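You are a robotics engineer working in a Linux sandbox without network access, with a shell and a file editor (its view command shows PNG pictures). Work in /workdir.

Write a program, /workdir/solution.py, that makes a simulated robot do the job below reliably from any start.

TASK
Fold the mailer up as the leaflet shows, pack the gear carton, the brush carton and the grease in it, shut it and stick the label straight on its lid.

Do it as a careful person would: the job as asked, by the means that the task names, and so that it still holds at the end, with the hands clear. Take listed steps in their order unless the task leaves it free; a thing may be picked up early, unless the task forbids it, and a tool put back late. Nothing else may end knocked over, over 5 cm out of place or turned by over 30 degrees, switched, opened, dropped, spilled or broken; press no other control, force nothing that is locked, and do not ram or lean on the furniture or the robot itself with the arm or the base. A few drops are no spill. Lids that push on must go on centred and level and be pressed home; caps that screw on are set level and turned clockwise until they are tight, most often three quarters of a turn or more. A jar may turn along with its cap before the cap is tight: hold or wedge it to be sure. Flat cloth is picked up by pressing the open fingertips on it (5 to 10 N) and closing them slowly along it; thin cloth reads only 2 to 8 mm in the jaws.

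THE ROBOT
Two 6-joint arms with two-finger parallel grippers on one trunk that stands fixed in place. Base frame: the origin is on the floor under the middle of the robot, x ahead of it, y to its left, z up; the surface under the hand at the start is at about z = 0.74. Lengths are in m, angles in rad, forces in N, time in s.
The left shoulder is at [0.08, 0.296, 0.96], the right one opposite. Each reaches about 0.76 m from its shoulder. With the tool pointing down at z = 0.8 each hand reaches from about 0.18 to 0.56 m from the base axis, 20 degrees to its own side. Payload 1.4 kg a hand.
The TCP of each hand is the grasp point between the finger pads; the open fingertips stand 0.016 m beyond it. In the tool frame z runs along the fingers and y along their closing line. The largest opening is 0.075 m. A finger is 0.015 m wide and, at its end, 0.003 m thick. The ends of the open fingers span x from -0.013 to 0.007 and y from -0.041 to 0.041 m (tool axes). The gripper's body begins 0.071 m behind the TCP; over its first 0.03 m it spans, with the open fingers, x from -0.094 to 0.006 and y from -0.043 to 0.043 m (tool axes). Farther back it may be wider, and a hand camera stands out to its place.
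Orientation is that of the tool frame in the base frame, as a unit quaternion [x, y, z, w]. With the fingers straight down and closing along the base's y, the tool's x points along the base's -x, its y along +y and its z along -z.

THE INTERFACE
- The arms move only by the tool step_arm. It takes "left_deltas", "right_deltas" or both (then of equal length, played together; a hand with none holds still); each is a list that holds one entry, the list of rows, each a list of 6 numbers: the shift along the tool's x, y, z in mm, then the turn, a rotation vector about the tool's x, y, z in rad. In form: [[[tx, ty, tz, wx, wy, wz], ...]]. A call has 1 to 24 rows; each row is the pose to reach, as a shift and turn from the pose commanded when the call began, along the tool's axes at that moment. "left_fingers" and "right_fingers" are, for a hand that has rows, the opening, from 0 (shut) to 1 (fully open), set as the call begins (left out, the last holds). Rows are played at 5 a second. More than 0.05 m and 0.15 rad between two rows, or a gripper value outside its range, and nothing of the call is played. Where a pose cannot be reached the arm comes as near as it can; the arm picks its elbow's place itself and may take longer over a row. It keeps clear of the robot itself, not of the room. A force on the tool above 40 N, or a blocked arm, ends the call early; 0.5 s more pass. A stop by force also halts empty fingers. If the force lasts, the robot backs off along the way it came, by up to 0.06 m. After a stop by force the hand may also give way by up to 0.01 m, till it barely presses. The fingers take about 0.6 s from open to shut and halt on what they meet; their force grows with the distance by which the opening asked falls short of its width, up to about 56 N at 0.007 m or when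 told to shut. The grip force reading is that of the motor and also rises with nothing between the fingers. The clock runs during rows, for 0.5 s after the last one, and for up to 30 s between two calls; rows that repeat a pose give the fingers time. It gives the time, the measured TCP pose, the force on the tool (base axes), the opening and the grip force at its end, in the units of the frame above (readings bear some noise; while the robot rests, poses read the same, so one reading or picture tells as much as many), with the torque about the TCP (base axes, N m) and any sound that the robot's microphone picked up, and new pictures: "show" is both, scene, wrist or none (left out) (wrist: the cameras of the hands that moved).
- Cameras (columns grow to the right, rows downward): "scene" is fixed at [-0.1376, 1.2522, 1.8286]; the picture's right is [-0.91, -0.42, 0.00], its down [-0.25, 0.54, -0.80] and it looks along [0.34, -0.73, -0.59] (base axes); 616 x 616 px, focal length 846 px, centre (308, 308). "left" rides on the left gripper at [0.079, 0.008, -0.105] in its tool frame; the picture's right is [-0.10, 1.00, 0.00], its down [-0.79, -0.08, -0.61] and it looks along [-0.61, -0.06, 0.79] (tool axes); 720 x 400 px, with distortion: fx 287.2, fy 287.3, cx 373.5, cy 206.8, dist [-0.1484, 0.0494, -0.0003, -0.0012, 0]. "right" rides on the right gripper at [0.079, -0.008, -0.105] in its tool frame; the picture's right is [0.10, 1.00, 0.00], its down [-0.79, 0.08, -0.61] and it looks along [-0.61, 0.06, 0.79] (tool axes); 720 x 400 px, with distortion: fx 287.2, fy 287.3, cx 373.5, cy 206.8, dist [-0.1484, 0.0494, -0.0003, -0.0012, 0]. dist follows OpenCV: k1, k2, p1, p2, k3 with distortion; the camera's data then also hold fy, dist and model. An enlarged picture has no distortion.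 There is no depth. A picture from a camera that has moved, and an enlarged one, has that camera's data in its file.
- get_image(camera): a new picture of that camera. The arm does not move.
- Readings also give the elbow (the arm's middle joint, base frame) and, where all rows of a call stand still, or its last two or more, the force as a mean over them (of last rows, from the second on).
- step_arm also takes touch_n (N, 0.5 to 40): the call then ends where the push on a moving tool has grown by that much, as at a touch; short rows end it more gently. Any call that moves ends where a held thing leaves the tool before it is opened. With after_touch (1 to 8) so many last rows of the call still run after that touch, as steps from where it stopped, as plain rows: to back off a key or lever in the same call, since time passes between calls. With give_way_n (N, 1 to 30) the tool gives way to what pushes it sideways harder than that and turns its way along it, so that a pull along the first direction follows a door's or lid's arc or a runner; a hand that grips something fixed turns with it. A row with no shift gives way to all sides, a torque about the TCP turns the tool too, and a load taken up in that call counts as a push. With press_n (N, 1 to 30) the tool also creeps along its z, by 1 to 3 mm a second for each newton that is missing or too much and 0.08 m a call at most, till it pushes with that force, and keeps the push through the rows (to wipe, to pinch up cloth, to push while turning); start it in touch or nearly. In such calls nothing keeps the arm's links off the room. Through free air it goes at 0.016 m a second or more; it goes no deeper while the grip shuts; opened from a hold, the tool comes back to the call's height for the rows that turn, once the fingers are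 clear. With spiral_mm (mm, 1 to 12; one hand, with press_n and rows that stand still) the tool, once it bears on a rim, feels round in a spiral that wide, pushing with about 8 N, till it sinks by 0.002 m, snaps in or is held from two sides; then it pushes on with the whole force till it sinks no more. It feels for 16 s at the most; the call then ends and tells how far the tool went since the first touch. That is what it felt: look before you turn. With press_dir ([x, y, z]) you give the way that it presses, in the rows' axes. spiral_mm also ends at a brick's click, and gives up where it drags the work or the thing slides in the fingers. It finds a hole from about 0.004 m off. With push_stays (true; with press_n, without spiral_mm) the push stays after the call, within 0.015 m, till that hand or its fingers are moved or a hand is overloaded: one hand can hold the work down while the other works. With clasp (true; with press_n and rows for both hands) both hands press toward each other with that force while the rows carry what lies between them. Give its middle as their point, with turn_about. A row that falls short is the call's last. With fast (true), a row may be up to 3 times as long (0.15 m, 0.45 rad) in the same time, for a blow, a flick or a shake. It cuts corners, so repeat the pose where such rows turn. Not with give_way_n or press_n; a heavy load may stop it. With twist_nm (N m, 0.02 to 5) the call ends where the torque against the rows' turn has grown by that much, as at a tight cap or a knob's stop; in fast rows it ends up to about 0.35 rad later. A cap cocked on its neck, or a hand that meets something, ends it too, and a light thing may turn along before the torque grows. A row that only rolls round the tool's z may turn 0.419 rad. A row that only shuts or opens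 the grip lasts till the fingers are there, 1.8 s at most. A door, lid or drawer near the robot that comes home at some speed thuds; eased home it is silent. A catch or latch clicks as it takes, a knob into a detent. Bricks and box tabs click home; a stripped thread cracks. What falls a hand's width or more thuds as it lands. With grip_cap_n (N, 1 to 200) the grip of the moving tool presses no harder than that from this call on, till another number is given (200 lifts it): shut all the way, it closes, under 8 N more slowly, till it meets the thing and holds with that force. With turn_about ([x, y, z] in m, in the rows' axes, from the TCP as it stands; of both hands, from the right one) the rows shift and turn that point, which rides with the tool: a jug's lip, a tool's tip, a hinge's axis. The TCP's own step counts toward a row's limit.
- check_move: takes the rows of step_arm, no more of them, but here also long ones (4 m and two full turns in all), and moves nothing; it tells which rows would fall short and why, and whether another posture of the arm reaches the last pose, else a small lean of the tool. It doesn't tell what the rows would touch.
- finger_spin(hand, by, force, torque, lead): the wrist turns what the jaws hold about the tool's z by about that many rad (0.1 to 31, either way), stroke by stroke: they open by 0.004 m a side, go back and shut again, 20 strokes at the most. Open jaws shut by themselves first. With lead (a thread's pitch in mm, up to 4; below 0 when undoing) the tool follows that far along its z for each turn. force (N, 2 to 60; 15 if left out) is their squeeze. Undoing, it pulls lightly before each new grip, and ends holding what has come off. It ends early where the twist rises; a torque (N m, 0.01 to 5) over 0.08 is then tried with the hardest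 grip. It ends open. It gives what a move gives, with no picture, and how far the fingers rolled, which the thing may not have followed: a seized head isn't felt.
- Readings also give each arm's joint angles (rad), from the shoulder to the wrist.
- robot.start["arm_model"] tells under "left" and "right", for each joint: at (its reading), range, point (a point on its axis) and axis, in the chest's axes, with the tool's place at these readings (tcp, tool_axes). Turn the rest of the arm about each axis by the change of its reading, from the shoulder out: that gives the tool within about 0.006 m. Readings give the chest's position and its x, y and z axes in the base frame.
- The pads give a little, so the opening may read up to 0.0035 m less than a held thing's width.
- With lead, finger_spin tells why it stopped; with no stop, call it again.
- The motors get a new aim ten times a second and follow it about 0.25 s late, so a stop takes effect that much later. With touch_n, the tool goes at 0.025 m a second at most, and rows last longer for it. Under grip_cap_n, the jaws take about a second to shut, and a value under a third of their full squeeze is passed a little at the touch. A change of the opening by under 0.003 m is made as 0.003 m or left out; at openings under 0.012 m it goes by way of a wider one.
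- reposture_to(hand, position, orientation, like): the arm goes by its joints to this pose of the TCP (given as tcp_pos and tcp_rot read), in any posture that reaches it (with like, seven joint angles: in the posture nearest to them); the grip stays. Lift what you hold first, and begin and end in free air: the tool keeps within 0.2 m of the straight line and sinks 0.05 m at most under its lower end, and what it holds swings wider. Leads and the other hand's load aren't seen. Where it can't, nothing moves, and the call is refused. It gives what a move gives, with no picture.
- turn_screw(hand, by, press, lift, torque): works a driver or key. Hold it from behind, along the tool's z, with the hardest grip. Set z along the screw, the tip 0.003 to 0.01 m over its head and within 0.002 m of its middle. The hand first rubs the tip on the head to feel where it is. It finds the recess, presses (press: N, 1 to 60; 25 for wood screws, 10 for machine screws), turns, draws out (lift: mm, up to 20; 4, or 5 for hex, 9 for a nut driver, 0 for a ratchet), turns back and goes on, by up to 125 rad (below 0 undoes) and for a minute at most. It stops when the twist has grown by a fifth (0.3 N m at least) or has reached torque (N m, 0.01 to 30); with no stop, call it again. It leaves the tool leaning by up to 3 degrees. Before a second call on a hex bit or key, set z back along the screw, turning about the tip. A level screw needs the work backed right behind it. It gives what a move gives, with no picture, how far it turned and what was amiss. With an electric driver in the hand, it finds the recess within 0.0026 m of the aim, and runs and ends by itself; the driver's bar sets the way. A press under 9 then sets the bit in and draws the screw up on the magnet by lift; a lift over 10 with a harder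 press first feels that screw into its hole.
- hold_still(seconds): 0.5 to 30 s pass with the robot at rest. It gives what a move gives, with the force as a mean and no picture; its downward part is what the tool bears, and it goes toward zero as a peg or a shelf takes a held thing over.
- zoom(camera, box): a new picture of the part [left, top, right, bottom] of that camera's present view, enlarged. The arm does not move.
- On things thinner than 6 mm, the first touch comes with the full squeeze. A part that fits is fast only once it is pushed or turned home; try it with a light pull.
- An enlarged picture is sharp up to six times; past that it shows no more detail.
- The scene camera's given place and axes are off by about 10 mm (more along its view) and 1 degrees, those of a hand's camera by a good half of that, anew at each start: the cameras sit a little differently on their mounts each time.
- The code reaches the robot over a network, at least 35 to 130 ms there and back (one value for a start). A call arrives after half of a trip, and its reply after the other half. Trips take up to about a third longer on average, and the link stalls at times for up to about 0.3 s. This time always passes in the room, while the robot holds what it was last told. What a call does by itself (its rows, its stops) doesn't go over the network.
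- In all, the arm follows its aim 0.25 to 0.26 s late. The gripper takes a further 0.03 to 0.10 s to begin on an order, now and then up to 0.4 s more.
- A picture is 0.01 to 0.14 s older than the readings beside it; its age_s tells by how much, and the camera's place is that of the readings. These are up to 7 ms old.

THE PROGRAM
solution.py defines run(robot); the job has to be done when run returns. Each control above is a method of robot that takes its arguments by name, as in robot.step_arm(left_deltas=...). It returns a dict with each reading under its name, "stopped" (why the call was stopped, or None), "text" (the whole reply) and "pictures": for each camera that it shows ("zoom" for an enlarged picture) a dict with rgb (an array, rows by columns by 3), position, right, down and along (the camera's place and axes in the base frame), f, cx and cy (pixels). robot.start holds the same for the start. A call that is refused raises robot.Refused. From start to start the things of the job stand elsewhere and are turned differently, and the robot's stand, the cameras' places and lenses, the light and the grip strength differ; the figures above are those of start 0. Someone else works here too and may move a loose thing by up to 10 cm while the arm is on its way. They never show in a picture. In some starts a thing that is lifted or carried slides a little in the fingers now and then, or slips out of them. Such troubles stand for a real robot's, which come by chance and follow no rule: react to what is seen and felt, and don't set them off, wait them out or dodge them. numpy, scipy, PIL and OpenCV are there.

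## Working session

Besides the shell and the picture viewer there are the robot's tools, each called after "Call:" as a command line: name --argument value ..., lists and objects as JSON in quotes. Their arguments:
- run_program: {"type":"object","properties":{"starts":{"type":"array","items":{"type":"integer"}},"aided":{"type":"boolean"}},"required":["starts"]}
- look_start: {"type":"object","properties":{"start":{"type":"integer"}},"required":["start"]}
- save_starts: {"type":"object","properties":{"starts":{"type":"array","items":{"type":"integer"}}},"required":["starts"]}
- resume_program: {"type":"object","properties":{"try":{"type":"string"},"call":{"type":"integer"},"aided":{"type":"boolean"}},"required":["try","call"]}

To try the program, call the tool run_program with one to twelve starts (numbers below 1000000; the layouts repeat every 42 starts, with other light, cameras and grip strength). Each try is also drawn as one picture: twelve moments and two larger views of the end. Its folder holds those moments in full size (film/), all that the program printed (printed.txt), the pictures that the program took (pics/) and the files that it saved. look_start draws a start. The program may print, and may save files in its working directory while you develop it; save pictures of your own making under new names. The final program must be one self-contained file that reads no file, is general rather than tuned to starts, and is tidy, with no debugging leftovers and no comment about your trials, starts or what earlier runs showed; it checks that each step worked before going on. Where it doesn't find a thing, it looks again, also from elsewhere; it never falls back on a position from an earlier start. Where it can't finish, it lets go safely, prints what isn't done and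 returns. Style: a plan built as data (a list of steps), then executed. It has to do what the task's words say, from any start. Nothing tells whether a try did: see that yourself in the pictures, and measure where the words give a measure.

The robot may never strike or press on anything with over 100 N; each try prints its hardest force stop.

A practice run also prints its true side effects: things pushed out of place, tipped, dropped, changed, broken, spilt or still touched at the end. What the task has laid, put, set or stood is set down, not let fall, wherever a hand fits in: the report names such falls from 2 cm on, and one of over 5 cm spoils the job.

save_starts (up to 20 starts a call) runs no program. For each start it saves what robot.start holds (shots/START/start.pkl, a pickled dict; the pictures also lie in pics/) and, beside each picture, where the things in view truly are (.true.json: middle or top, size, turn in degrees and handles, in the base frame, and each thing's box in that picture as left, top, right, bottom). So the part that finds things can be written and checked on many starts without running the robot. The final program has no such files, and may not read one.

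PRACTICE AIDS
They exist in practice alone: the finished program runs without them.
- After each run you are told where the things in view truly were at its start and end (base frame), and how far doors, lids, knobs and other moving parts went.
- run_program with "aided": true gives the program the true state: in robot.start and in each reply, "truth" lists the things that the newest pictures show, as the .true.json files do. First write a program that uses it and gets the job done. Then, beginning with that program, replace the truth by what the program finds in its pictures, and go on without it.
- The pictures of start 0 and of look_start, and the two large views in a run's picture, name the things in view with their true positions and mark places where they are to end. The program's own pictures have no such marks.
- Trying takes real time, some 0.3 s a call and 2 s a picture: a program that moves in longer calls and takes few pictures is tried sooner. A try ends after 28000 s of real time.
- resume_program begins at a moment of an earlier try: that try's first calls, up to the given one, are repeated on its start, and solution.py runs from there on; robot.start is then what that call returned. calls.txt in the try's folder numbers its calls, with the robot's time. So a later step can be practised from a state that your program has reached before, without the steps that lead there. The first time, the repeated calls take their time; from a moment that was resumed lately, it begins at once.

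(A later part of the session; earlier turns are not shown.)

```bash
cd /workdir; for d in runs/090_start* runs/091_start*; do echo $d $(grep -m1 'do tuck_in' $d/log.txt) $(awk '/do curl_tuck/,/do tuck_in/' $d/log.txt | grep measure | head -1| cut -c10-160) $(grep -c 'slid off' $d/log.txt); done
```

```text
runs/090_start20 do tuck_in_moves L-1 Backstop try 0 666 e [664, 665, 666] [370 -19 4] moved[-0.5 -1.7 -0.8] 0.9s sc 225 ag 0.84 err[-1.0 -0.0 0.0] lid=36(37) tuck=74(72) rw=10(91) 0
runs/090_start36 0
runs/090_start58 do tuck_in_moves L-1 Backstop try 0 626 e [624, 625, 626] [366 48 10] moved[0.1 -2.5 -1.0] 0.8s sc 221 ag 0.80 err[0.0 -0.3 0.1] lid=36(37) tuck=72(73) 0
runs/090_start60 do tuck_in_moves L-1 Backstop try 0 592 e [590, 591, 592] [350 49 10] moved[0.0 -2.5 -0.9] 1.0s sc 164 ag 0.79 err[0.1 -0.2 -0.1] lid=36(36) tuck=71(72) 0
runs/090_start61 do tuck_in_moves L-1 Backstop try 0 586 e [584, 585, 586] [344 12 4] moved[0.0 -1.8 -0.7] 0.9s sc 197 ag 0.87 err[0.8 0.2 0.2] lid=36(37) tuck=73(75) 0
runs/090_start64 do tuck_in_moves L-1 Backstop try 0 595 e [593, 594, 595] [362 -7 7] moved[-0.3 -1.8 -0.5] 0.9s sc 156 ag 0.76 err[-0.2 -0.2 -0.0] lid=38(39) tuck=71(73) 0
runs/090_start66 do tuck_in_moves L-1 Backstop try 0 593 e [591, 592, 593] [373 -19 8] moved[-0.7 -2.1 -0.8] 1.1s sc 255 ag 0.82 err[-0.6 0.2 -0.0] lid=37(38) tuck=74(73) 0
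runs/090_start69 do tuck_in_moves L-1 Backstop try 0 590 e [588, 589, 590] [378 -45 8] moved[-0.5 -1.4 -0.5] 1.1s sc 195 ag 0.81 err[-1.2 0.4 0.4] lid=36(37) tuck=75(74) 0
runs/090_start70 do tuck_in_moves L-1 Backstop try 0 636 e [634, 635, 636] [360 -63 -2] moved[-0.9 -2.5 -0.6] 0.8s sc 166 ag 0.76 err[-1.7 0.1 -0.4] lid=35(35) tuck=69(72) 0
runs/090_start73 do tuck_in_moves L-1 Backstop try 0 606 e [604, 605, 606] [354 -59 5] moved[0.0 -1.5 -0.5] 1.2s sc 173 ag 0.81 err[-0.3 -0.5 -0.1] lid=37(38) tuck=76(74) 0
runs/090_start75 do tuck_in_moves L-1 Backstop try 0 590 e [588, 589, 590] [339 -55 1] moved[0.2 -1.5 -0.9] 1.1s sc 237 ag 0.83 err[-0.4 0.9 -0.0] lid=37(38) tuck=73(72) 0
runs/090_start77 do tuck_in_moves L-1 Backstop try 0 596 e [594, 595, 596] [356 -16 7] moved[0.0 -1.3 -0.9] 0.7s sc 148 ag 0.83 err[-1.3 -0.0 -0.2] lid=36(36) tuck=73(73) 0
runs/091_start101 do tuck_in_moves R+1 Backstop try 0 633 e [631, 632, 633] [406 -16 38] moved[0.0 -1.1 1.0] 0.4s sc 210 ag 0.83 err[0.4 0.5 -0.3] lid=36(37) tuck=75(75) 0
runs/091_start109 do tuck_in_moves R+1 Backstop try 0 630 e [628, 629, 630] [392 -72 31] moved[0.3 -2.7 1.0] 0.8s sc 161 ag 0.78 err[-0.4 -0.1 0.2] lid=37(38) tuck=75(74) 1
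runs/091_start116 do tuck_in_moves R+1 Backstop try 0 645 e [643, 644, 645] [421 -96 28] moved[-0.1 0.3 1.2] 0.6s sc 272 ag 0.84 err[-0.9 0.0 0.3] lid=38(40) tuck=74(74) 1
runs/091_start120 do tuck_in_moves R+1 Backstop try 0 692 e [690, 691, 692] [410 40 43] moved[0.2 -2.2 1.4] 0.5s sc 145 ag 0.83 err[-0.3 -0.4 0.1] lid=37(38) tuck=76(75) 0
runs/091_start121 do tuck_in_moves R+1 Backstop try 0 628 e [626, 627, 628] [399 -115 31] moved[1.0 -1.6 0.7] 0.4s sc 210 ag 0.84 err[0.1 0.1 -0.1] lid=37(36) tuck=77(77) 2
runs/091_start123 0
runs/091_start124 do tuck_in_moves R+1 Backstop try 0 639 e [637, 638, 639] [436 11 44] moved[0.5 -2.8 1.1] 0.4s sc 197 ag 0.87 err[0.4 -0.5 -0.2] lid=37(37) tuck=74(74) 1
runs/091_start87 do tuck_in_moves R+1 Backstop try 0 619 e [617, 618, 619] [399 -32 36] moved[0.6 -0.9 0.6] 0.5s sc 240 ag 0.84 err[0.3 0.8 -0.0] lid=36(37) tuck=77(76) rw=90(95) 5
runs/091_start88 do tuck_in_moves R+1 Backstop try 0 595 e [593, 594, 595] [409 -91 28] moved[-0.4 -1.5 0.9] 0.5s sc 216 ag 0.84 err[-0.8 0.0 0.2] lid=37(38) tuck=74(74) 0
runs/091_start92 do tuck_in_moves R+1 Backstop try 0 622 e [620, 621, 622] [402 -91 28] moved[0.7 0.4 0.4] 0.6s sc 127 ag 0.79 err[0.6 -0.3 -0.1] lid=39(40) tuck=73(74) 0
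runs/091_start93 0
runs/091_start96 0
```

```bash
cd /workdir; for s in 090_start58 090_start64 090_start69 090_start75; do echo == $s; awk '/do tuck_in/,/measure/' runs/$s/log.txt | grep '^     \. .* L ' | sed -n 3,8p | cut -c8-110; done;  for s in 88 92 120 124 116; do echo == $s; awk '/do tuck_in/,/measure/' runs/091_start$s/log.txt | grep '^     \. .* R ' | sed -n '1p;3,8p' | cut -c8-110; done
```

```text
== 090_start58
630 L [-13 -20 87] m[5 3 6] F[-0 2 0] w54.1 tuck=113 lid=57 box[-0.0 -1.2 -0.3]
631 L [-12 -22 78] m[4 2 3] F[0 1 -3] w51.5 tuck=115 lid=65 box[-0.1 -1.5 -0.4]
632 L [-12 -25 71] m[4 2 4] F[-0 0 -3] w51.5 tuck=110 lid=74 box[-0.1 -1.5 -0.4]
633 L [-12 -27 68] m[4 0 5] F[-1 -1 -2] w57.0 lid=78 tuck=99 box[-0.1 -1.5 -0.4]
634 L [-13 -26 67] m[4 -7 3] F[-1 -2 -1] w69.8  box[-0.4 -2.1 -0.9]
635 L [-11 -28 69] m[2 -5 2] F[-1 -1 2] w69.8  box[-0.2 -2.2 -0.3]
== 090_start64
599 L [-11 -20 90] m[2 3 3] F[0 3 -2] w53.8 tuck=113 lid=56 box[0.4 -0.9 -0.6]
600 L [-10 -21 80] m[2 1 2] F[1 2 -3] w53.0 tuck=115 lid=63 box[0.4 -0.9 -0.6]
601 L [-10 -24 71] m[2 1 4] F[-1 -0 -2] w50.5 lid=74 box[0.4 -0.9 -0.6]
602 L [-10 -25 69] m[2 -1 3] F[-1 -0 -2] w57.0 lid=78 tuck=104 box[0.4 -0.9 -0.6]
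603 L [-11 -28 67] m[2 -4 3] F[-1 -1 -2] w70.1 tuck=99 box[0.4 -0.9 -0.6]
604 L [-8 -32 69] m[-0 -1 2] F[-1 0 1] w69.9  box[0.4 -0.9 -0.6]
== 090_start69
594 L [-12 -17 90] m[3 1 4] F[0 2 -1] w54.0 tuck=115 lid=58 box[0.9 -1.5 -0.5]
595 L [-13 -19 81] m[4 -1 0] F[1 2 -4] w52.7 lid=62 li=99 box[0.9 -1.5 -0.5]
596 L [-12 -22 73] m[4 -2 1] F[1 1 -5] w51.6 lid=72 box[0.9 -1.5 -0.5]
597 L [-12 -23 72] m[4 -4 1] F[1 -0 -5] w57.0 lid=75 tuck=107 box[0.9 -1.5 -0.5]
598 L [-12 -24 68] m[4 -9 2] F[-0 -2 -3] w70.2 lid=77 tuck=100 box[0.9 -1.5 -0.5]
599 L [-10 -27 70] m[1 -5 1] F[0 -1 1] w70.2  box[0.9 -1.5 -0.5]
== 090_start75
594 L [-10 -20 88] m[2 3 5] F[-1 2 -0] w54.3 tuck=113 lid=56 box[0.7 -2.1 -0.6]
595 L [-10 -21 80] m[1 2 1] F[0 2 -3] w51.6 tuck=116 lid=63 box[0.7 -2.1 -0.6]
596 L [-9 -23 74] m[1 -1 1] F[0 0 -4] w49.4 tuck=119 lid=71 box[0.7 -2.1 -0.6]
597 L [-9 -26 70] m[1 -0 2] F[-1 -1 -3] w57.8 lid=75 tuck=103 box[0.7 -2.1 -0.6]
598 L [-10 -29 67] m[1 -4 3] F[-2 -2 -1] w69.9 lid=78 tuck=100 box[0.7 -2.1 -0.6]
599 L [-8 -31 68] m[-1 -2 2] F[-1 -1 2] w69.9  box[0.7 -2.1 -0.6]
== 88
598 R [7 -21 151] m[1 1 1] F[0 -0 0] w54.1  box[0.8 -0.0 -0.2]
600 R [8 -18 91] m[-0 1 2] F[-0 3 -1] w54.2 tuck=115 lid=54 box[1.1 -1.0 0.7]
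601 R [10 -15 83] m[-2 -5 -2] F[-0 1 -3] w50.8 tuck=125 lid=58 box[1.2 -2.0 1.0]
602 R [9 -18 78] m[-0 -6 -4] F[-1 1 -5] w51.0 tuck=123 lid=63 box[1.2 -2.0 1.0]
603 R [9 -21 76] m[-0 -5 -3] F[-0 0 -5] w57.5 lid=68 tuck=113 box[1.2 -2.0 1.0]
604 R [10 -22 71] m[-2 -11 -1] F[0 -1 -4] w70.5 lid=70 tuck=103 box[1.2 -2.0 1.0]
605 R [8 -24 74] m[0 -8 -3] F[0 -1 -1] w70.5  box[1.2 -2.0 1.0]
== 92
624 R [8 -24 148] m[1 1 0] F[0 -0 0] w54.1  box[-0.6 0.3 0.1]
626 R [9 -18 92] m[-1 1 1] F[-0 3 -2] w54.1 tuck=113 box[-0.5 0.3 0.0]
627 R [9 -21 82] m[-1 1 -1] F[-1 2 -3] w52.4 lid=62 box[-0.4 0.5 0.0]
628 R [10 -24 74] m[-2 0 0] F[-0 1 -4] w50.0 lid=72 box[-0.4 0.5 0.0]
629 R [10 -25 71] m[-2 -1 1] F[-0 -0 -3] w57.1 lid=75 tuck=101 box[-0.4 0.5 0.0]
630 R [12 -28 68] m[-3 -4 3] F[0 -1 -3] w70.2 lid=78 box[-0.4 0.5 0.0]
631 R [10 -30 70] m[-2 -2 1] F[-0 -0 0] w70.0  box[-0.6 -0.0 0.2]
== 120
694 R [9 -22 149] m[-1 0 0] F[-0 -0 0] w53.6  box[0.5 0.1 0.3]
696 R [9 -19 90] m[-1 1 1] F[-0 2 -1] w54.0 tuck=116 lid=54 box[0.6 -1.3 1.1]
697 R [9 -20 83] m[-1 -0 -2] F[-1 2 -3] w52.2 tuck=118 lid=58 box[0.4 -1.4 0.8]
698 R [10 -22 78] m[-2 -1 -4] F[-1 1 -5] w50.7 lid=65 box[0.4 -1.8 0.9]
699 R [9 -26 73] m[-1 -0 -1] F[-1 1 -4] w57.0 tuck=104 lid=72 box[0.4 -1.8 0.9]
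700 R [11 -26 69] m[-3 -6 1] F[-0 -1 -3] w69.9 lid=73 tuck=102 box[0.6 -2.1 1.1]
701 R [10 -29 71] m[-1 -4 -1] F[-0 -1 0] w69.9  box[0.6 -2.1 1.1]
== 124
641 R [7 -20 152] m[1 1 -0] F[0 -0 0] w54.0  box[-0.3 0.5 0.2]
643 R [8 -16 92] m[0 -1 1] F[0 2 -1] w54.0 tuck=118 lid=53 box[0.2 -1.0 0.6]
644 R [9 -16 85] m[-1 -3 -4] F[-0 2 -4] w52.4 tuck=120 lid=56 box[0.2 -1.0 0.6]
645 R [9 -20 78] m[-1 -3 -3] F[-0 1 -5] w50.9 lid=65 box[0.2 -1.0 0.6]
646 R [9 -22 75] m[-1 -4 -3] F[-0 -0 -5] w57.4 tuck=110 lid=69 box[0.2 -1.0 0.6]
647 R [12 -21 72] m[-3 -12 -1] F[-0 -1 -4] w69.5 tuck=104 box[0.2 -1.0 0.6]
662 R [7 -25 147] m[1 2 -0] F[0 0 -0] w54.0  box[0.4 -0.1 0.5]
== 116
647 R [8 -24 147] m[1 3 3] F[0 0 0] w54.1  box[0.9 -0.0 -0.3]
649 R [8 -17 92] m[-0 1 1] F[0 3 -2] w54.2 tuck=114 lid=54 box[1.1 0.1 -0.1]
650 R [10 -18 82] m[-2 -2 -0] F[-0 2 -3] w52.9 tuck=119 lid=59 box[0.8 -0.4 0.1]
651 R [10 -20 76] m[-2 -3 -2] F[-0 1 -5] w50.4 lid=67 box[0.8 -0.4 0.1]
652 R [10 -22 73] m[-2 -4 -1] F[-0 0 -5] w57.8 lid=70 tuck=108 box[0.8 -0.4 0.1]
653 R [12 -20 70] m[-4 -12 1] F[-0 -1 -3] w69.8 tuck=103 box[0.8 -0.4 0.1]
```

```bash
cd /workdir; for s in 101 87; do echo "=== $s"; awk '/do tuck_in/,/^## press the lid/' runs/091_start$s/log.txt | grep -v '^     \. .* L ' | cut -c1-140 | head -58; done
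```

```text
=== 101
  do tuck_in_moves  R+1 Backstop try 0 633
     . 635 R [8 -21 151] m[-0 2 1] F[-0 0 0] w54.2  box[-0.4 -0.5 0.3]
     . 636 R [10 -33 108] m[-2 -2 -1] F[-0 2 -2] w54.6 tuck=92 lid=48 box[-0.7 -1.4 0.8]
     . 637 R [9 -17 91] m[-1 -0 0] F[-0 2 -2] w54.6 tuck=118 lid=52 box[-0.7 -2.4 1.3]
     . 638 R [9 -18 85] m[-1 -2 -3] F[-1 2 -4] w51.9 tuck=121 lid=56 box[-0.8 -2.6 1.2]
     . 639 R [10 -20 78] m[-2 -3 -4] F[-1 1 -6] w50.3 lid=64 box[-0.6 -2.7 1.0]
     . 640 R [10 -22 75] m[-1 -4 -2] F[-0 0 -5] w58.5 lid=68 tuck=112 box[-0.4 -2.8 0.9]
     . 641 R [11 -22 74] m[-3 -10 -3] F[-0 -1 -5] w69.4 lid=67 tuck=104 box[-0.4 -2.8 0.9]
     . 642 R [9 -24 76] m[-0 -9 -5] F[-0 -1 -1] w69.4  box[-0.4 -2.8 0.9]
     . 643 R [10 -42 131] m[-1 -1 -0] F[-0 0 -0] w69.4 tuck=75 lid=40 box[-0.5 -2.8 0.8]
   measure [645, 646, 647] [403 -19 41] moved[1.0 -3.4 2.5] 0.4s sc 141 ag 0.75 err[-0.4 -0.3 -0.4] lid=38(39) tuck=76(75)
  do tuck_in_moves  R+1 Backstop try 1 647
     . 649 R [9 -24 148] m[-0 1 -0] F[-0 0 -0] w53.8  box[0.8 -0.0 0.1]
     . 650 R [10 -34 104] m[-1 -2 -2] F[-0 2 -2] w53.8 tuck=91 lid=51 box[1.0 -0.6 0.4]
     . 651 R [9 -14 91] m[-0 0 0] F[0 2 -1] w53.8 tuck=122 lid=53 box[0.6 -1.1 0.8]
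     . 652 R [10 -15 85] m[-2 -1 -3] F[-1 2 -4] w53.4 lid=55 box[0.6 -1.5 1.0]
     . 653 R [10 -17 79] m[-1 -4 -5] F[-1 1 -6] w49.9 tuck=125 lid=62 box[0.7 -2.1 0.7]
     . 654 R [10 -20 76] m[-2 -3 -4] F[-0 0 -5] w57.3 lid=67 tuck=115 box[0.8 -1.8 0.6]
     . 655 R [11 -21 73] m[-2 -8 -2] F[-0 -1 -5] w70.2 tuck=104 box[0.8 -1.8 0.6]
     . 656 R [9 -22 74] m[-1 -7 -4] F[-0 -0 -1] w70.2  box[0.7 -2.1 0.7]
     . 657 R [9 -41 131] m[-1 1 0] F[-0 0 -0] w70.2  box[0.6 -2.0 0.8]
   measure [659, 660, 661] [402 -19 42] moved[-0.5 -1.2 0.9] 0.4s sc 193 ag 0.82 err[-1.1 0.8 0.1] lid=39(39) tuck=86(86)
  do tuck_in_moves  R+1 Backstop try 2 661
     . 663 R [8 -23 140] m[-0 2 -1] F[-0 1 -1] w54.6 tuck=77 lid=37 box[8.1 0.5 5.1]
     . 664 R [9 -28 99] m[-1 -3 -3] F[-0 2 -2] w53.8 tuck=99 lid=53 box[8.1 0.1 5.6]
     . 665 R [8 -13 92] m[1 2 -1] F[-0 3 -2] w53.8 tuck=121 box[8.4 -0.1 5.6]
     . 666 R [10 -11 82] m[-2 -3 -0] F[-0 1 -3] w53.0 tuck=126 lid=56 box[8.2 -0.8 6.3]
     . 667 R [10 -10 81] m[-2 -7 -7] F[-1 1 -6] w49.5 tuck=130 box[8.7 -1.3 6.0]
     . 668 R [10 -14 78] m[-2 -6 -6] F[-1 1 -6] w56.9 tuck=122 lid=61 box[8.4 -1.1 6.0]
     . 669 R [12 -19 73] m[-3 -7 -3] F[-1 -0 -5] w70.6 lid=67 tuck=104 box[8.4 -1.0 6.1]
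     . 670 R [11 -19 75] m[-3 -7 -4] F[-1 -0 -1] w70.2  box[8.4 -1.0 6.1]
     . 671 R [10 -37 130] m[-1 0 1] F[-0 0 -0] w70.2 tuck=76 lid=39 box[8.2 -1.8 5.6]
   measure [673, 674, 675] [406 -27 47] moved[8.8 -2.1 5.8] 0.9s sc 144 ag 0.72 err[0.3 -0.3 -0.0] lid=38(39) tuck=77(76)
!!!! Setback at 'tuck the flap in': the card doesn't stay as it should
  let go 675
   measure [678, 679] [407 -27 47] moved[0.5 0.8 -0.0] 0.4s sc 207 ag 0.90 err[0.7 0.5 -0.0] lid=37(39) tuck=77(76)
  take R+1 Backstop 679
   measure [681, 682] [407 -26 47] moved[-0.3 0.3 0.1] 0.4s sc 124 ag 0.82 err[0.4 0.8 0.0] 
  do tuck_in_moves  R+1 Backstop try 0 684
   reach right -0.036 [0.40 0.47 1.55 1.14 0.82 -2.10] near [0.41 0.45 1.54 1.15 0.87 -2.01] ideal [0.39 0.47 1.57 1.17 0.81 -2.11] err [-0.
!!!! Setback at 'tuck the flap in': the right hand can't reach [ 0.39 -0.06  0.91]
  let go 684
   measure [687, 688] [406 -27 47] moved[-0.4 -0.9 0.0] 0.6s sc 248 ag 0.87 err[0.3 0.3 -0.2] lid=38(39) tuck=76(76)
  take R+1 Backstop 688
   measure [690, 691] [407 -27 47] moved[0.1 0.2 -0.0] 0.3s sc 120 ag 0.79 err[0.5 0.4 -0.2] 
  do tuck_in_moves  R+1 Backstop try 0 693
   reach right -0.036 [0.40 0.47 1.55 1.14 0.82 -2.10] near [0.40 0.45 1.54 1.12 0.88 -2.00] ideal [0.39 0.47 1.58 1.16 0.81 -2.11] err [-0.
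!!!! Setback at 'tuck the flap in': the right hand can't reach [ 0.39 -0.06  0.91]
  let go 693
   measure [696, 697] [406 -27 48] moved[-0.1 -0.2 0.1] 0.4s sc 255 ag 0.89 err[0.2 0.3 -0.2] lid=38(39) tuck=76(76)
  take R+1 Backstop 697
   measure [699, 700] [407 -27 47] moved[0.3 0.1 -0.0] 0.1s sc 129 ag 0.82 err[0.7 0.3 -0.2] 
  do tuck_in_moves  R+1 Backstop try 0 702
   reach right -0.038 [0.40 0.47 1.55 1.14 0.82 -2.10] near [0.42 0.45 1.53 1.13 0.86 -1.96] ideal [0.39 0.47 1.58 1.16 0.81 -2.11] err [-0.
!!!! Setback at 'tuck the flap in': the right hand can't reach [ 0.39 -0.06  0.91]
!!!! Stopped because the right hand can't reach [ 0.39 -0.06  0.91]. Not done: tuck the flap in, press the lid home, stick the label on.
  let go 702
## end call 706 t 1527 pics 193 cpu 187 real 2186
=== 87
  do tuck_in_moves  R+1 Backstop try 0 619
     . 621 R [7 -19 155] m[2 -1 -6] F[-0 0 -1] w53.9  box[-0.3 -0.8 0.0]
     . 622 R [8 -31 110] m[0 -3 -6] F[-0 1 -2] w54.2 tuck=93 lid=47 box[-0.2 -0.9 0.2]
     . 623 R [9 -14 98] m[-0 -3 -6] F[-1 3 -3] w54.2 tuck=118 lid=49 box[-0.2 -0.9 0.2]
     . 624 R [9 -15 87] m[-1 -5 -6] F[-1 1 -4] w52.5 tuck=121 lid=54 box[-0.2 -0.9 0.1]
     . 625 R [9 -17 81] m[-1 -6 -7] F[-1 1 -6] w49.9 lid=61 box[-0.2 -0.9 0.1]
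     . 626 R [9 -21 78] m[-0 -5 -6] F[-0 0 -6] w57.1 tuck=112 lid=66 box[-0.2 -0.9 0.1]
     . 627 R [11 -21 74] m[-2 -12 -3] F[-0 -1 -4] w70.2 tuck=104 box[-0.2 -0.9 0.1]
!!!! Setback at 'tuck the flap in': the right hand slid off
  let go 627
   measure [634, 635] [399 -33 36] moved[0.8 -0.5 0.3] 0.5s sc 253 ag 0.89 err[0.2 1.0 -0.2] lid=37(37) tuck=76(75) rw=90(94)
  take R+1 Backstop 635
   measure [637, 638] [397 -33 36] moved[-0.1 -1.6 -0.3] 0.2s sc 233 ag 0.87 err[0.1 -0.6 -0.5] rw=90(94)
  do tuck_in_moves  R+1 Backstop try 0 640
     . 642 R [8 -20 154] m[1 -1 -5] F[-0 -0 -1] w54.5  box[-0.3 0.6 0.2]
     . 643 R [8 -31 111] m[-0 -4 -6] F[-0 1 -3] w54.5 tuck=92 lid=47 box[-0.3 0.3 0.4]
     . 644 R [8 -13 97] m[-0 -5 -6] F[-0 3 -3] w54.5 tuck=119 lid=48 box[-0.2 -0.1 0.8]
     . 645 R [8 -14 88] m[-0 -5 -6] F[-1 1 -4] w51.9 tuck=122 lid=53 box[0.1 -0.3 0.9]
     . 646 R [9 -16 80] m[-1 -7 -6] F[-1 1 -5] w49.6 tuck=124 lid=62 box[-0.1 -1.1 1.1]
     . 647 R [9 -19 78] m[-1 -7 -6] F[-0 0 -6] w57.1 tuck=114 lid=65 box[-0.1 -1.1 1.1]
     . 648 R [10 -20 76] m[-2 -12 -5] F[-0 -1 -5] w70.2 tuck=104 box[-0.1 -1.1 1.1]
!!!! Setback at 'tuck the flap in': the right hand slid off
  let go 648
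   measure [655, 656] [397 -34 37] moved[-0.1 -0.3 1.3] 0.7s sc 253 ag 0.87 err[-1.0 1.1 -0.2] lid=36(37) tuck=76(75) rw=90(94)
  take R+1 Backstop 656
   measure [658, 659] [396 -35 37] moved[0.9 -1.7 -0.5] 0.1s sc 223 ag 0.87 err[-0.1 -0.6 -0.6] rw=90(94)
  do tuck_in_moves  R+1 Backstop try 0 661
     . 663 R [8 -19 154] m[1 -1 -5] F[-0 -0 -1] w53.6  box[-0.1 0.6 0.4]
     . 664 R [9 -32 110] m[-0 -4 -6] F[-0 1 -2] w53.9 tuck=92 lid=48 box[-0.1 0.3 0.4]
     . 665 R [9 -14 96] m[-0 -4 -5] F[-0 2 -3] w53.9 tuck=119 lid=50 box[0.2 -0.6 1.1]
     . 666 R [11 -11 87] m[-3 -9 -5] F[-0 1 -3] w53.1 tuck=126 box[0.2 -0.8 0.7]
     . 667 R [10 -13 83] m[-2 -10 -8] F[-1 0 -6] w50.2 lid=57 box[-0.1 -1.3 1.1]
!!!! Setback at 'tuck the flap in': the right hand slid off
  let go 667
   measure [674, 675] [395 -36 39] moved[-0.1 -1.6 2.1] 0.5s sc 211 ag 0.84 err[-0.6 0.6 0.4] lid=31(32) tuck=77(75) rw=90(94)
  take R+1 Backstop 675
   measure [677, 678] [394 -37 38] moved[0.8 -1.2 -0.4] 0.2s sc 192 ag 0.83 err[0.2 -0.6 0.1] rw=90(94)
  do tuck_in_moves  R+1 Backstop try 0 682
     . 685 R [7 -12 162] m[1 1 -3] F[0 -0 -1] w53.6 tuck=75 box[-0.2 0.5 0.3]
     . 686 R [8 -28 120] m[0 -3 -5] F[-0 1 -2] w53.6 tuck=90 lid=44 box[0.1 0.4 0.8]
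     . 687 R [8 -14 97] m[-0 -2 -4] F[-0 3 -3] w53.9 tuck=118 lid=52 box[0.0 0.3 0.7]
     . 688 R [9 -16 87] m[-1 -4 -5] F[-0 1 -4] w52.2 tuck=120 lid=55 box[0.0 0.3 0.7]
     . 689 R [9 -18 80] m[-1 -6 -5] F[-0 1 -5] w49.3 tuck=122 lid=64 box[0.2 0.2 0.7]
     . 690 R [9 -20 78] m[-1 -6 -6] F[-1 0 -6] w58.3 tuck=110 lid=66 box[0.3 -0.1 0.5]
     . 691 R [11 -20 75] m[-2 -13 -4] F[-0 -1 -5] w70.5 tuck=104 box[0.3 -0.1 0.5]
!!!! Setback at 'tuck the flap in': the right hand slid off
!!!! Stopped because the right hand slid off. Not done: tuck the flap in, press the lid home, stick the label on.
  let go 691
   reach right 0.022 [0.36 0.56 1.47 1.23 0.90 -2.04] near [0.37 0.57 1.51 1.18 0.90 -2.02] ideal [0.36 0.56 1.49 1.17 0.86 -1.95] err [-0.0
## end call 698 t 1499 pics 173 cpu 202 real 2211
```

```bash
cd /workdir; echo == 123; sed -n '5,200p' runs/091_start123/log.txt | cut -c1-230 | grep -v '^        [a-z]' | head -48; grep -m3 -A3 '   route' runs/091_start123/log.txt | head -5; echo == 120; grep -B7 -A3 '^!!!!' runs/091_start120/log.txt | cut -c1-200
```

```text
== 123
gauge [3.2 -1.5 -0.1]
edge 0.29 leaflet [831 52 92] [0.15 0.45 0.3 ] pinch Pinch(cast=Cast(worker='right', side=1), slope=40, skew=0)
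## lift the front wall | call 77 t 164 pics 34 cpu 14 real 175
   route 46.4s from [451 160 -80]
  take R-1 Bridge 77
   measure [79, 80] [451 159 -80] moved[-0.1 0.9 0.1] 0.1s sc 176 ag 0.99 err[-0.1 0.8 0.1] 
     . 81 L [-92 1 15] m[0 -1 -2] F[-0 0 -1] w47.4  box[0.1 -0.8 -0.1]
     . 82 L [-93 1 11] m[1 -1 -3] F[-0 0 -1] w47.4  box[0.1 -0.8 -0.1]
   felt [0.7 0.1 0.0] 85
     . 86 L [-92 -1 4] m[-0 1 2] F[-0 -0 -5] w34.0  box[0.3 -0.9 -0.2]
     . 87 L [-92 -2 4] m[0 2 0] F[-0 -0 0] w34.0  box[0.3 -1.1 -0.3]
  carry to [471 60 -35] 87
     . 88 L [-66 35 5] m[-1 1 -1] F[0 0 0] w34.0  box[-1.2 99.2 44.8]
     . 89 L [-93 -1 5] m[1 1 -1] F[0 -0 0] w34.0  box[-1.2 -1.5 -0.2]
   measure [92, 93, 94] [470 62 -35] moved[-1.7 -2.4 -0.2] 0.3s sc 263 ag 0.97 err[-0.6 -0.7 0.2] 
  take R+1 Bridge 94
     . 95 L [-91 2 4] m[1 0 -1] F[0 -0 0] w50.0  box[0.6 0.7 -0.2]
     . 96 L [-92 2 74] m[2 0 -0] F[0 -0 0] w50.0  box[0.6 0.7 -0.2]
   measure [100, 101] [471 60 -35] moved[1.5 1.7 -0.3] 0.2s sc 208 ag 0.99 err[0.8 1.0 -0.1] 
     . 102 L [92 0 14] m[-0 -1 -1] F[0 0 -1] w48.5  box[-0.8 -1.0 0.1]
     . 103 L [92 0 10] m[-0 -1 -2] F[0 0 -1] w48.5  box[-0.8 -1.0 0.1]
   felt [-0.4 -0.6 0.0] 106
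     . 107 L [91 -0 4] m[1 0 1] F[-0 -0 -4] w34.2  box[-1.7 -0.4 0.4]
     . 108 L [91 0 4] m[1 -0 -0] F[0 -0 -0] w34.2  box[-1.6 -0.5 0.4]
  do lift_front_moves  R+1 Bridge try 0 108
   >> 110 right hand out of reach, approached as far as the arm can: row 18 (row 18: the arm would meet the other arm; short by 0.
!!!! Setback at 'lift the front wall': the right hand fell short of its path
  let go 110
   >> 112 right hand out of reach, approached as far as the arm can: row 1 (row 1: the arm would meet the other arm; short by 0.01
   >> 113 right hand out of reach, approached as far as the arm can: row 1 (row 1: the arm would meet the other arm; short by 0.01
   >> 114 right hand out of reach, approached as far as the arm can: row 1 (row 1: the arm would meet the other arm; short by 0.01
     . 118 L [92 -1 4] m[-0 1 -0] F[-0 -0 0] w50.2  box[-1.1 -0.2 0.5]
     . 119 L [92 -0 72] m[0 0 1] F[-0 -0 0] w50.2  box[-1.1 -0.2 0.5]
   measure [121, 122] [471 61 -35] moved[-1.0 -0.4 0.4] 0.5s sc 265 ag 0.98 err[0.1 -0.2 -0.1] front=1(0)
  take R+1 Bridge 122
   measure [124, 125] [471 61 -35] moved[-0.5 0.6 -0.0] 0.2s sc 207 ag 0.99 err[-0.5 0.4 -0.1] 
     . 126 L [92 -0 14] m[-0 0 -1] F[-0 -0 -0] w47.8  box[0.5 -0.4 0.1]
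     . 127 L [92 -0 10] m[-0 -0 -2] F[-0 -0 -0] w47.8  box[0.5 -0.4 0.1]
   felt [-1.3 -1.8 0.0] 132
     . 133 L [92 -0 4] m[0 0 1] F[-0 -0 -4] w34.2  box[-1.6 -0.3 0.0]
     . 134 L [91 0 4] m[0 -0 -0] F[0 -0 0] w34.2  box[-1.6 -0.3 0.0]
  do lift_front_moves  R+1 Bridge try 0 134
   >> 136 right hand out of reach, approached as far as the arm can: row 18 (row 18: the arm would meet the other arm; short by 0.
!!!! Setback at 'lift the front wall': the right hand fell short of its path
  let go 136
   >> 137 right hand out of reach, approached as far as the arm can: row 1 (row 1: the arm would meet the other arm; short by 0.01
   >> 138 right hand out of reach, approached as far as the arm can: row 1 (row 1: the arm would meet the other arm; short by 0.01
   >> 139 right hand out of reach, approached as far as the arm can: row 1 (row 1: the arm would meet the other arm; short by 0.01
   route 46.4s from [451 160 -80]
        lift the front wall            R+1 Bridge [471 60 -35] 21 ['R-1 Bridge 7']
        lift the back wall             L-1 Bridge [411 80 18] 12 ['R+1 Bridge 8']
        raise the front wall           L-1 Pin [411 80 18] 29 
== 120
   !! 402 stopped in row 2 (right hand): the held thing left the tool; the commanded pose is now the
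     . 404 R [88 -5 20] m[-1 2 2] F[-0 1 -1] w19.2 ri=90 rt=79 box[0.8 1.0 -0.8]
     . 405 R [91 -5 21] m[-1 1 1] F[-0 0 0] w14.1 ri=106 rt=70 box[0.6 1.2 -0.6]
     . 406 R [92 -4 20] m[-1 0 2] F[-0 -0 -2] w8.5 ri=110 box[0.6 1.2 -0.6]
     . 407 R [90 -7 20] m[0 3 2] F[1 0 -3] w8.9 rt=71 box[0.6 1.2 -0.6]
     . 408 R [91 -6 20] m[-0 3 2] F[1 0 -2] w10.7 ri=104 rt=76 box[0.6 1.2 -0.6]
   >> 409 right hand out of reach, approached as far as the arm can: row 2 (row 2: the arm would meet the other arm; short by 0.00
!!!! Setback at 'roll and lock the right wall': the right hand fell short of its path
  let go 409
   desync right [-9 44 4 -27 -10 -8]
     . 417 L [-51 -57 38] m[2 -4 -1] F[1 -0 -0] w2.6  box[1.9 -0.7 -1.7]
```

```bash
cd /workdir; echo == 93; awk '/^## turn in the lid.s left/,/^## stick/' runs/091_start93/log.txt | grep -v '^     \. ' | cut -c1-170 | head -44; echo == 96; grep -B16 -A6 -m1 '^!!!!' runs/091_start96/log.txt | cut -c1-170; for s in 87 121; do echo == $s; grep '!! \|desync' runs/091_start$s/log.txt | cut -c1-100; done
```

```text
== 93
## turn in the lid's left wing | call 564 t 1225 pics 148 cpu 172 real 1815
  take L-1 TuckPinch 564
   measure [569, 570] [361 -71 3] moved[0.7 -0.3 0.3] 0.6s sc 214 ag 0.83 err[-1.2 0.2 -0.3] 
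   measure [576, 577, 578] [362 -71 2] moved[-0.1 1.3 -0.2] 0.3s sc 332 ag 0.86 err[-1.1 1.8 -0.1] 
  do wing_moves  L-1 TuckPinch try 0 578
   measure [588, 589, 590] [360 -73 3] moved[1.4 -2.8 0.6] 0.6s sc 287 ag 0.80 err[-0.8 1.5 -0.0] lw=95(91)
  do bend_tuck_moves  L-1 TuckPinch try 0 590
   measure [597, 598, 599] [364 -71 3] moved[-1.4 4.4 -0.1] 1.0s sc 239 ag 0.76 err[-1.4 1.2 0.1] tuck=34(35)
## lower the lid | call 599 t 1297 pics 159 cpu 177 real 1910
  take R+1 WallPinch 599
   measure [604, 605] [365 -72 2] moved[1.1 0.6 -0.6] 0.1s sc 154 ag 0.80 err[0.6 1.5 -0.2] 
  carry to [405 -111 26] 609
   measure [615, 616, 617] [399 -109 25] moved[-4.7 -4.3 -0.3] 0.9s sc 174 ag 0.74 err[-1.4 1.5 0.1] tuck=35(30)
   measure [621, 622, 623] [402 -112 26] moved[-0.7 -3.0 -0.1] 1.1s sc 173 ag 0.74 err[-1.2 1.6 -0.1] tuck=35(30)
  do lower_lid_moves  L-1 - try 0 627
   measure [629, 630] [402 -112 26] moved[0.2 0.2 -0.0] 0.3s sc 231 ag 0.83 err[-1.2 1.8 -0.3] 
   measure [636, 637] [402 -112 26] moved[0.4 -0.2 -0.0] 0.5s sc 144 ag 0.71 err[-0.6 1.7 -0.1] lid=94(40) tuck=83(37)
## press the lid home | call 637 t 1367 pics 171 cpu 183 real 1996
  do press_lid_moves  L-1 - try 0 637
   measure [639, 640] [403 -114 26] moved[2.4 0.1 0.6] 0.9s sc 132 ag 0.75 err[0.2 1.0 0.1] 
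   measure [647, 648] [419 -107 26] moved[0.3 17.5 -0.3] 3.0s sc 324 ag 0.87 err[-0.3 1.5 0.1] lid=61(63) tuck=42(37)
  do press_lid_moves  L-1 - try 1 649
   measure [651, 652] [419 -108 26] moved[0.7 -0.8 -0.0] 1.0s sc 167 ag 0.83 err[0.4 0.7 0.1] 
   measure [659, 660] [421 -106 26] moved[-0.7 2.9 -0.2] 0.8s sc 179 ag 0.77 err[-0.4 1.9 0.2] lid=53(54) tuck=34(29)
  do press_lid_moves  L-1 - try 2 660
   measure [662, 663] [420 -106 26] moved[-0.1 -0.9 0.0] 0.3s sc 171 ag 0.82 err[-0.3 0.8 0.1] tuck=33(29)
   measure [670, 671] [421 -106 26] moved[0.2 0.8 0.1] 0.4s sc 148 ag 0.77 err[-0.3 1.5 0.2] lid=54(54)
!!!! Setback at 'press the lid home': the card doesn't stay as it should
  let go 671
   measure [677, 678] [421 -106 26] moved[-0.0 0.3 0.0] 0.7s sc 185 ag 0.80 err[-0.3 1.8 0.2] lid=54(54)
  do press_lid_moves  L-1 - try 0 678
   measure [680, 681] [420 -106 26] moved[-0.1 -1.1 -0.1] 0.5s sc 161 ag 0.82 err[-0.3 0.5 -0.1] 
   measure [688, 689] [421 -106 26] moved[-0.1 1.4 0.2] 0.4s sc 212 ag 0.82 err[-0.6 1.9 0.3] lid=54(54)
  do press_lid_moves  L-1 - try 1 689
   measure [691, 692] [420 -106 26] moved[0.1 -1.2 -0.2] 0.3s sc 167 ag 0.83 err[-0.3 0.7 -0.1] 
   measure [699, 700] [421 -106 26] moved[0.2 1.0 0.2] 0.5s sc 133 ag 0.73 err[-0.3 1.8 0.3] lid=54(54)
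  do press_lid_moves  L-1 - try 2 700
   measure [702, 703] [421 -106 26] moved[-0.1 -0.5 -0.2] 0.2s sc 159 ag 0.81 err[-0.1 1.2 -0.0] 
   measure [710, 711] [422 -106 26] moved[0.6 1.5 -0.1] 0.5s sc 175 ag 0.80 err[0.1 2.4 -0.1] lid=54(54)
!!!! Setback at 'press the lid home': the card doesn't stay as it should
  let go 711
   measure [713, 714] [421 -106 26] moved[-0.4 -1.6 0.1] 0.6s sc 218 ag 0.82 err[-0.3 0.8 0.0] lid=54(54)
  do press_lid_moves  L-1 - try 0 714
   measure [716, 717] [421 -106 26] moved[-0.1 0.4 -0.0] 0.2s sc 161 ag 0.81 err[-0.1 1.0 -0.4] 
== 96
     . 478 L [-321 240 41] m[3 -1 -0] F[1 0 -1] w74.9  box[-0.3 -1.8 -0.3]
     . 479 L [-321 239 7] m[2 -0 -0] F[1 0 -1] w74.9  box[-0.3 -1.8 -0.3]
     . 480 L [-322 238 5] m[4 1 1] F[1 -0 0] w49.7  box[-0.3 -1.8 -0.3]
     . 481 L [-320 240 41] m[2 -1 0] F[1 -0 -0] w49.7  box[-0.3 -1.8 -0.3]
   measure [484, 485] [395 -59 46] moved[0.3 -2.3 -0.0] 0.1s sc 58 ag 0.77 err[0.5 -0.5 0.2] 
     . 486 L [-2 -4 21] m[3 0 3] F[0 -0 1] w49.7  box[-0.6 0.6 -0.2]
     . 487 L [-6 -5 7] m[7 1 2] F[1 -0 -1] w49.7  box[-0.6 0.6 -0.2]
     . 488 L [-4 -5 5] m[5 1 4] F[-0 -0 1] w57.7  box[-0.6 0.6 -0.2]
     . 489 L [-1 -4 76] m[2 -0 5] F[0 -0 1] w57.7  box[-0.6 0.6 -0.2]
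   located brush carton True [-1 -5 11] 0
  do grease  L-1 - try 0 491
     . 494 L [-207 234 75] m[0 3 1] F[0 -0 1] w73.8  box[-0.5 0.5 -0.2]
   notice grease 495 [413 256 130] [0.2 1.1 118.0]
     . 496 L [-209 237 40] m[2 1 1] F[0 -0 1] w73.8  box[-0.5 0.5 -0.2]
     . 497 L [-209 238 21] m[2 -0 -14] F[3 3 -12] w73.8  box[-0.5 0.5 -0.2]
     . 498 L [-210 237 3] m[3 0 3] F[0 -0 2] w0.0  box[-0.5 0.5 -0.2]
!!!! Setback at 'pack the three items': the left hand has no proper grip
  let go 498
   measure [504, 505] [394 -59 45] moved[-0.6 -0.6 -0.3] 0.2s sc 146 ag 0.76 err[-0.1 -1.1 -0.0] 
   notice grease 507 False 
   notice grease 509 False 
   notice grease 512 False 
   notice grease 514 False 
== 87
   !! 347 stopped in row 2 (left hand): the held thing left the tool; the commanded pose is now the 
   !! 351 stopped in row 2 (left hand): the held thing left the tool; the commanded pose is now the 
   desync right [10 5 -16 15 7 -2]
   !! 406 stopped in row 2 (right hand): the held thing left the tool; the commanded pose is now the
   desync right [2 15 -15 17 7 3]
   desync left [3 -3 -4 7 14 -1]
!!!! Setback at 'tuck the flap in': the right hand slid off
!!!! Setback at 'tuck the flap in': the right hand slid off
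!!!! Setback at 'tuck the flap in': the right hand slid off
!!!! Setback at 'tuck the flap in': the right hand slid off
!!!! Stopped because the right hand slid off. Not done: tuck the flap in, press the lid home, stick 
== 121
   !! 365 stopped in row 2 (left hand): the held thing left the tool; the commanded pose is now the 
   desync right [2 -6 -11 11 18 -5]
!!!! Setback at 'tuck the flap in': the right hand slid off
!!!! Setback at 'tuck the flap in': the right hand slid off
!!!! Setback at 'tuck the flap in': the mailer can't be made out
!!!! Setback at 'tuck the flap in': the mailer can't be made out
!!!! Stopped because the mailer can't be made out. Not done: tuck the flap in, press the lid home, s
```

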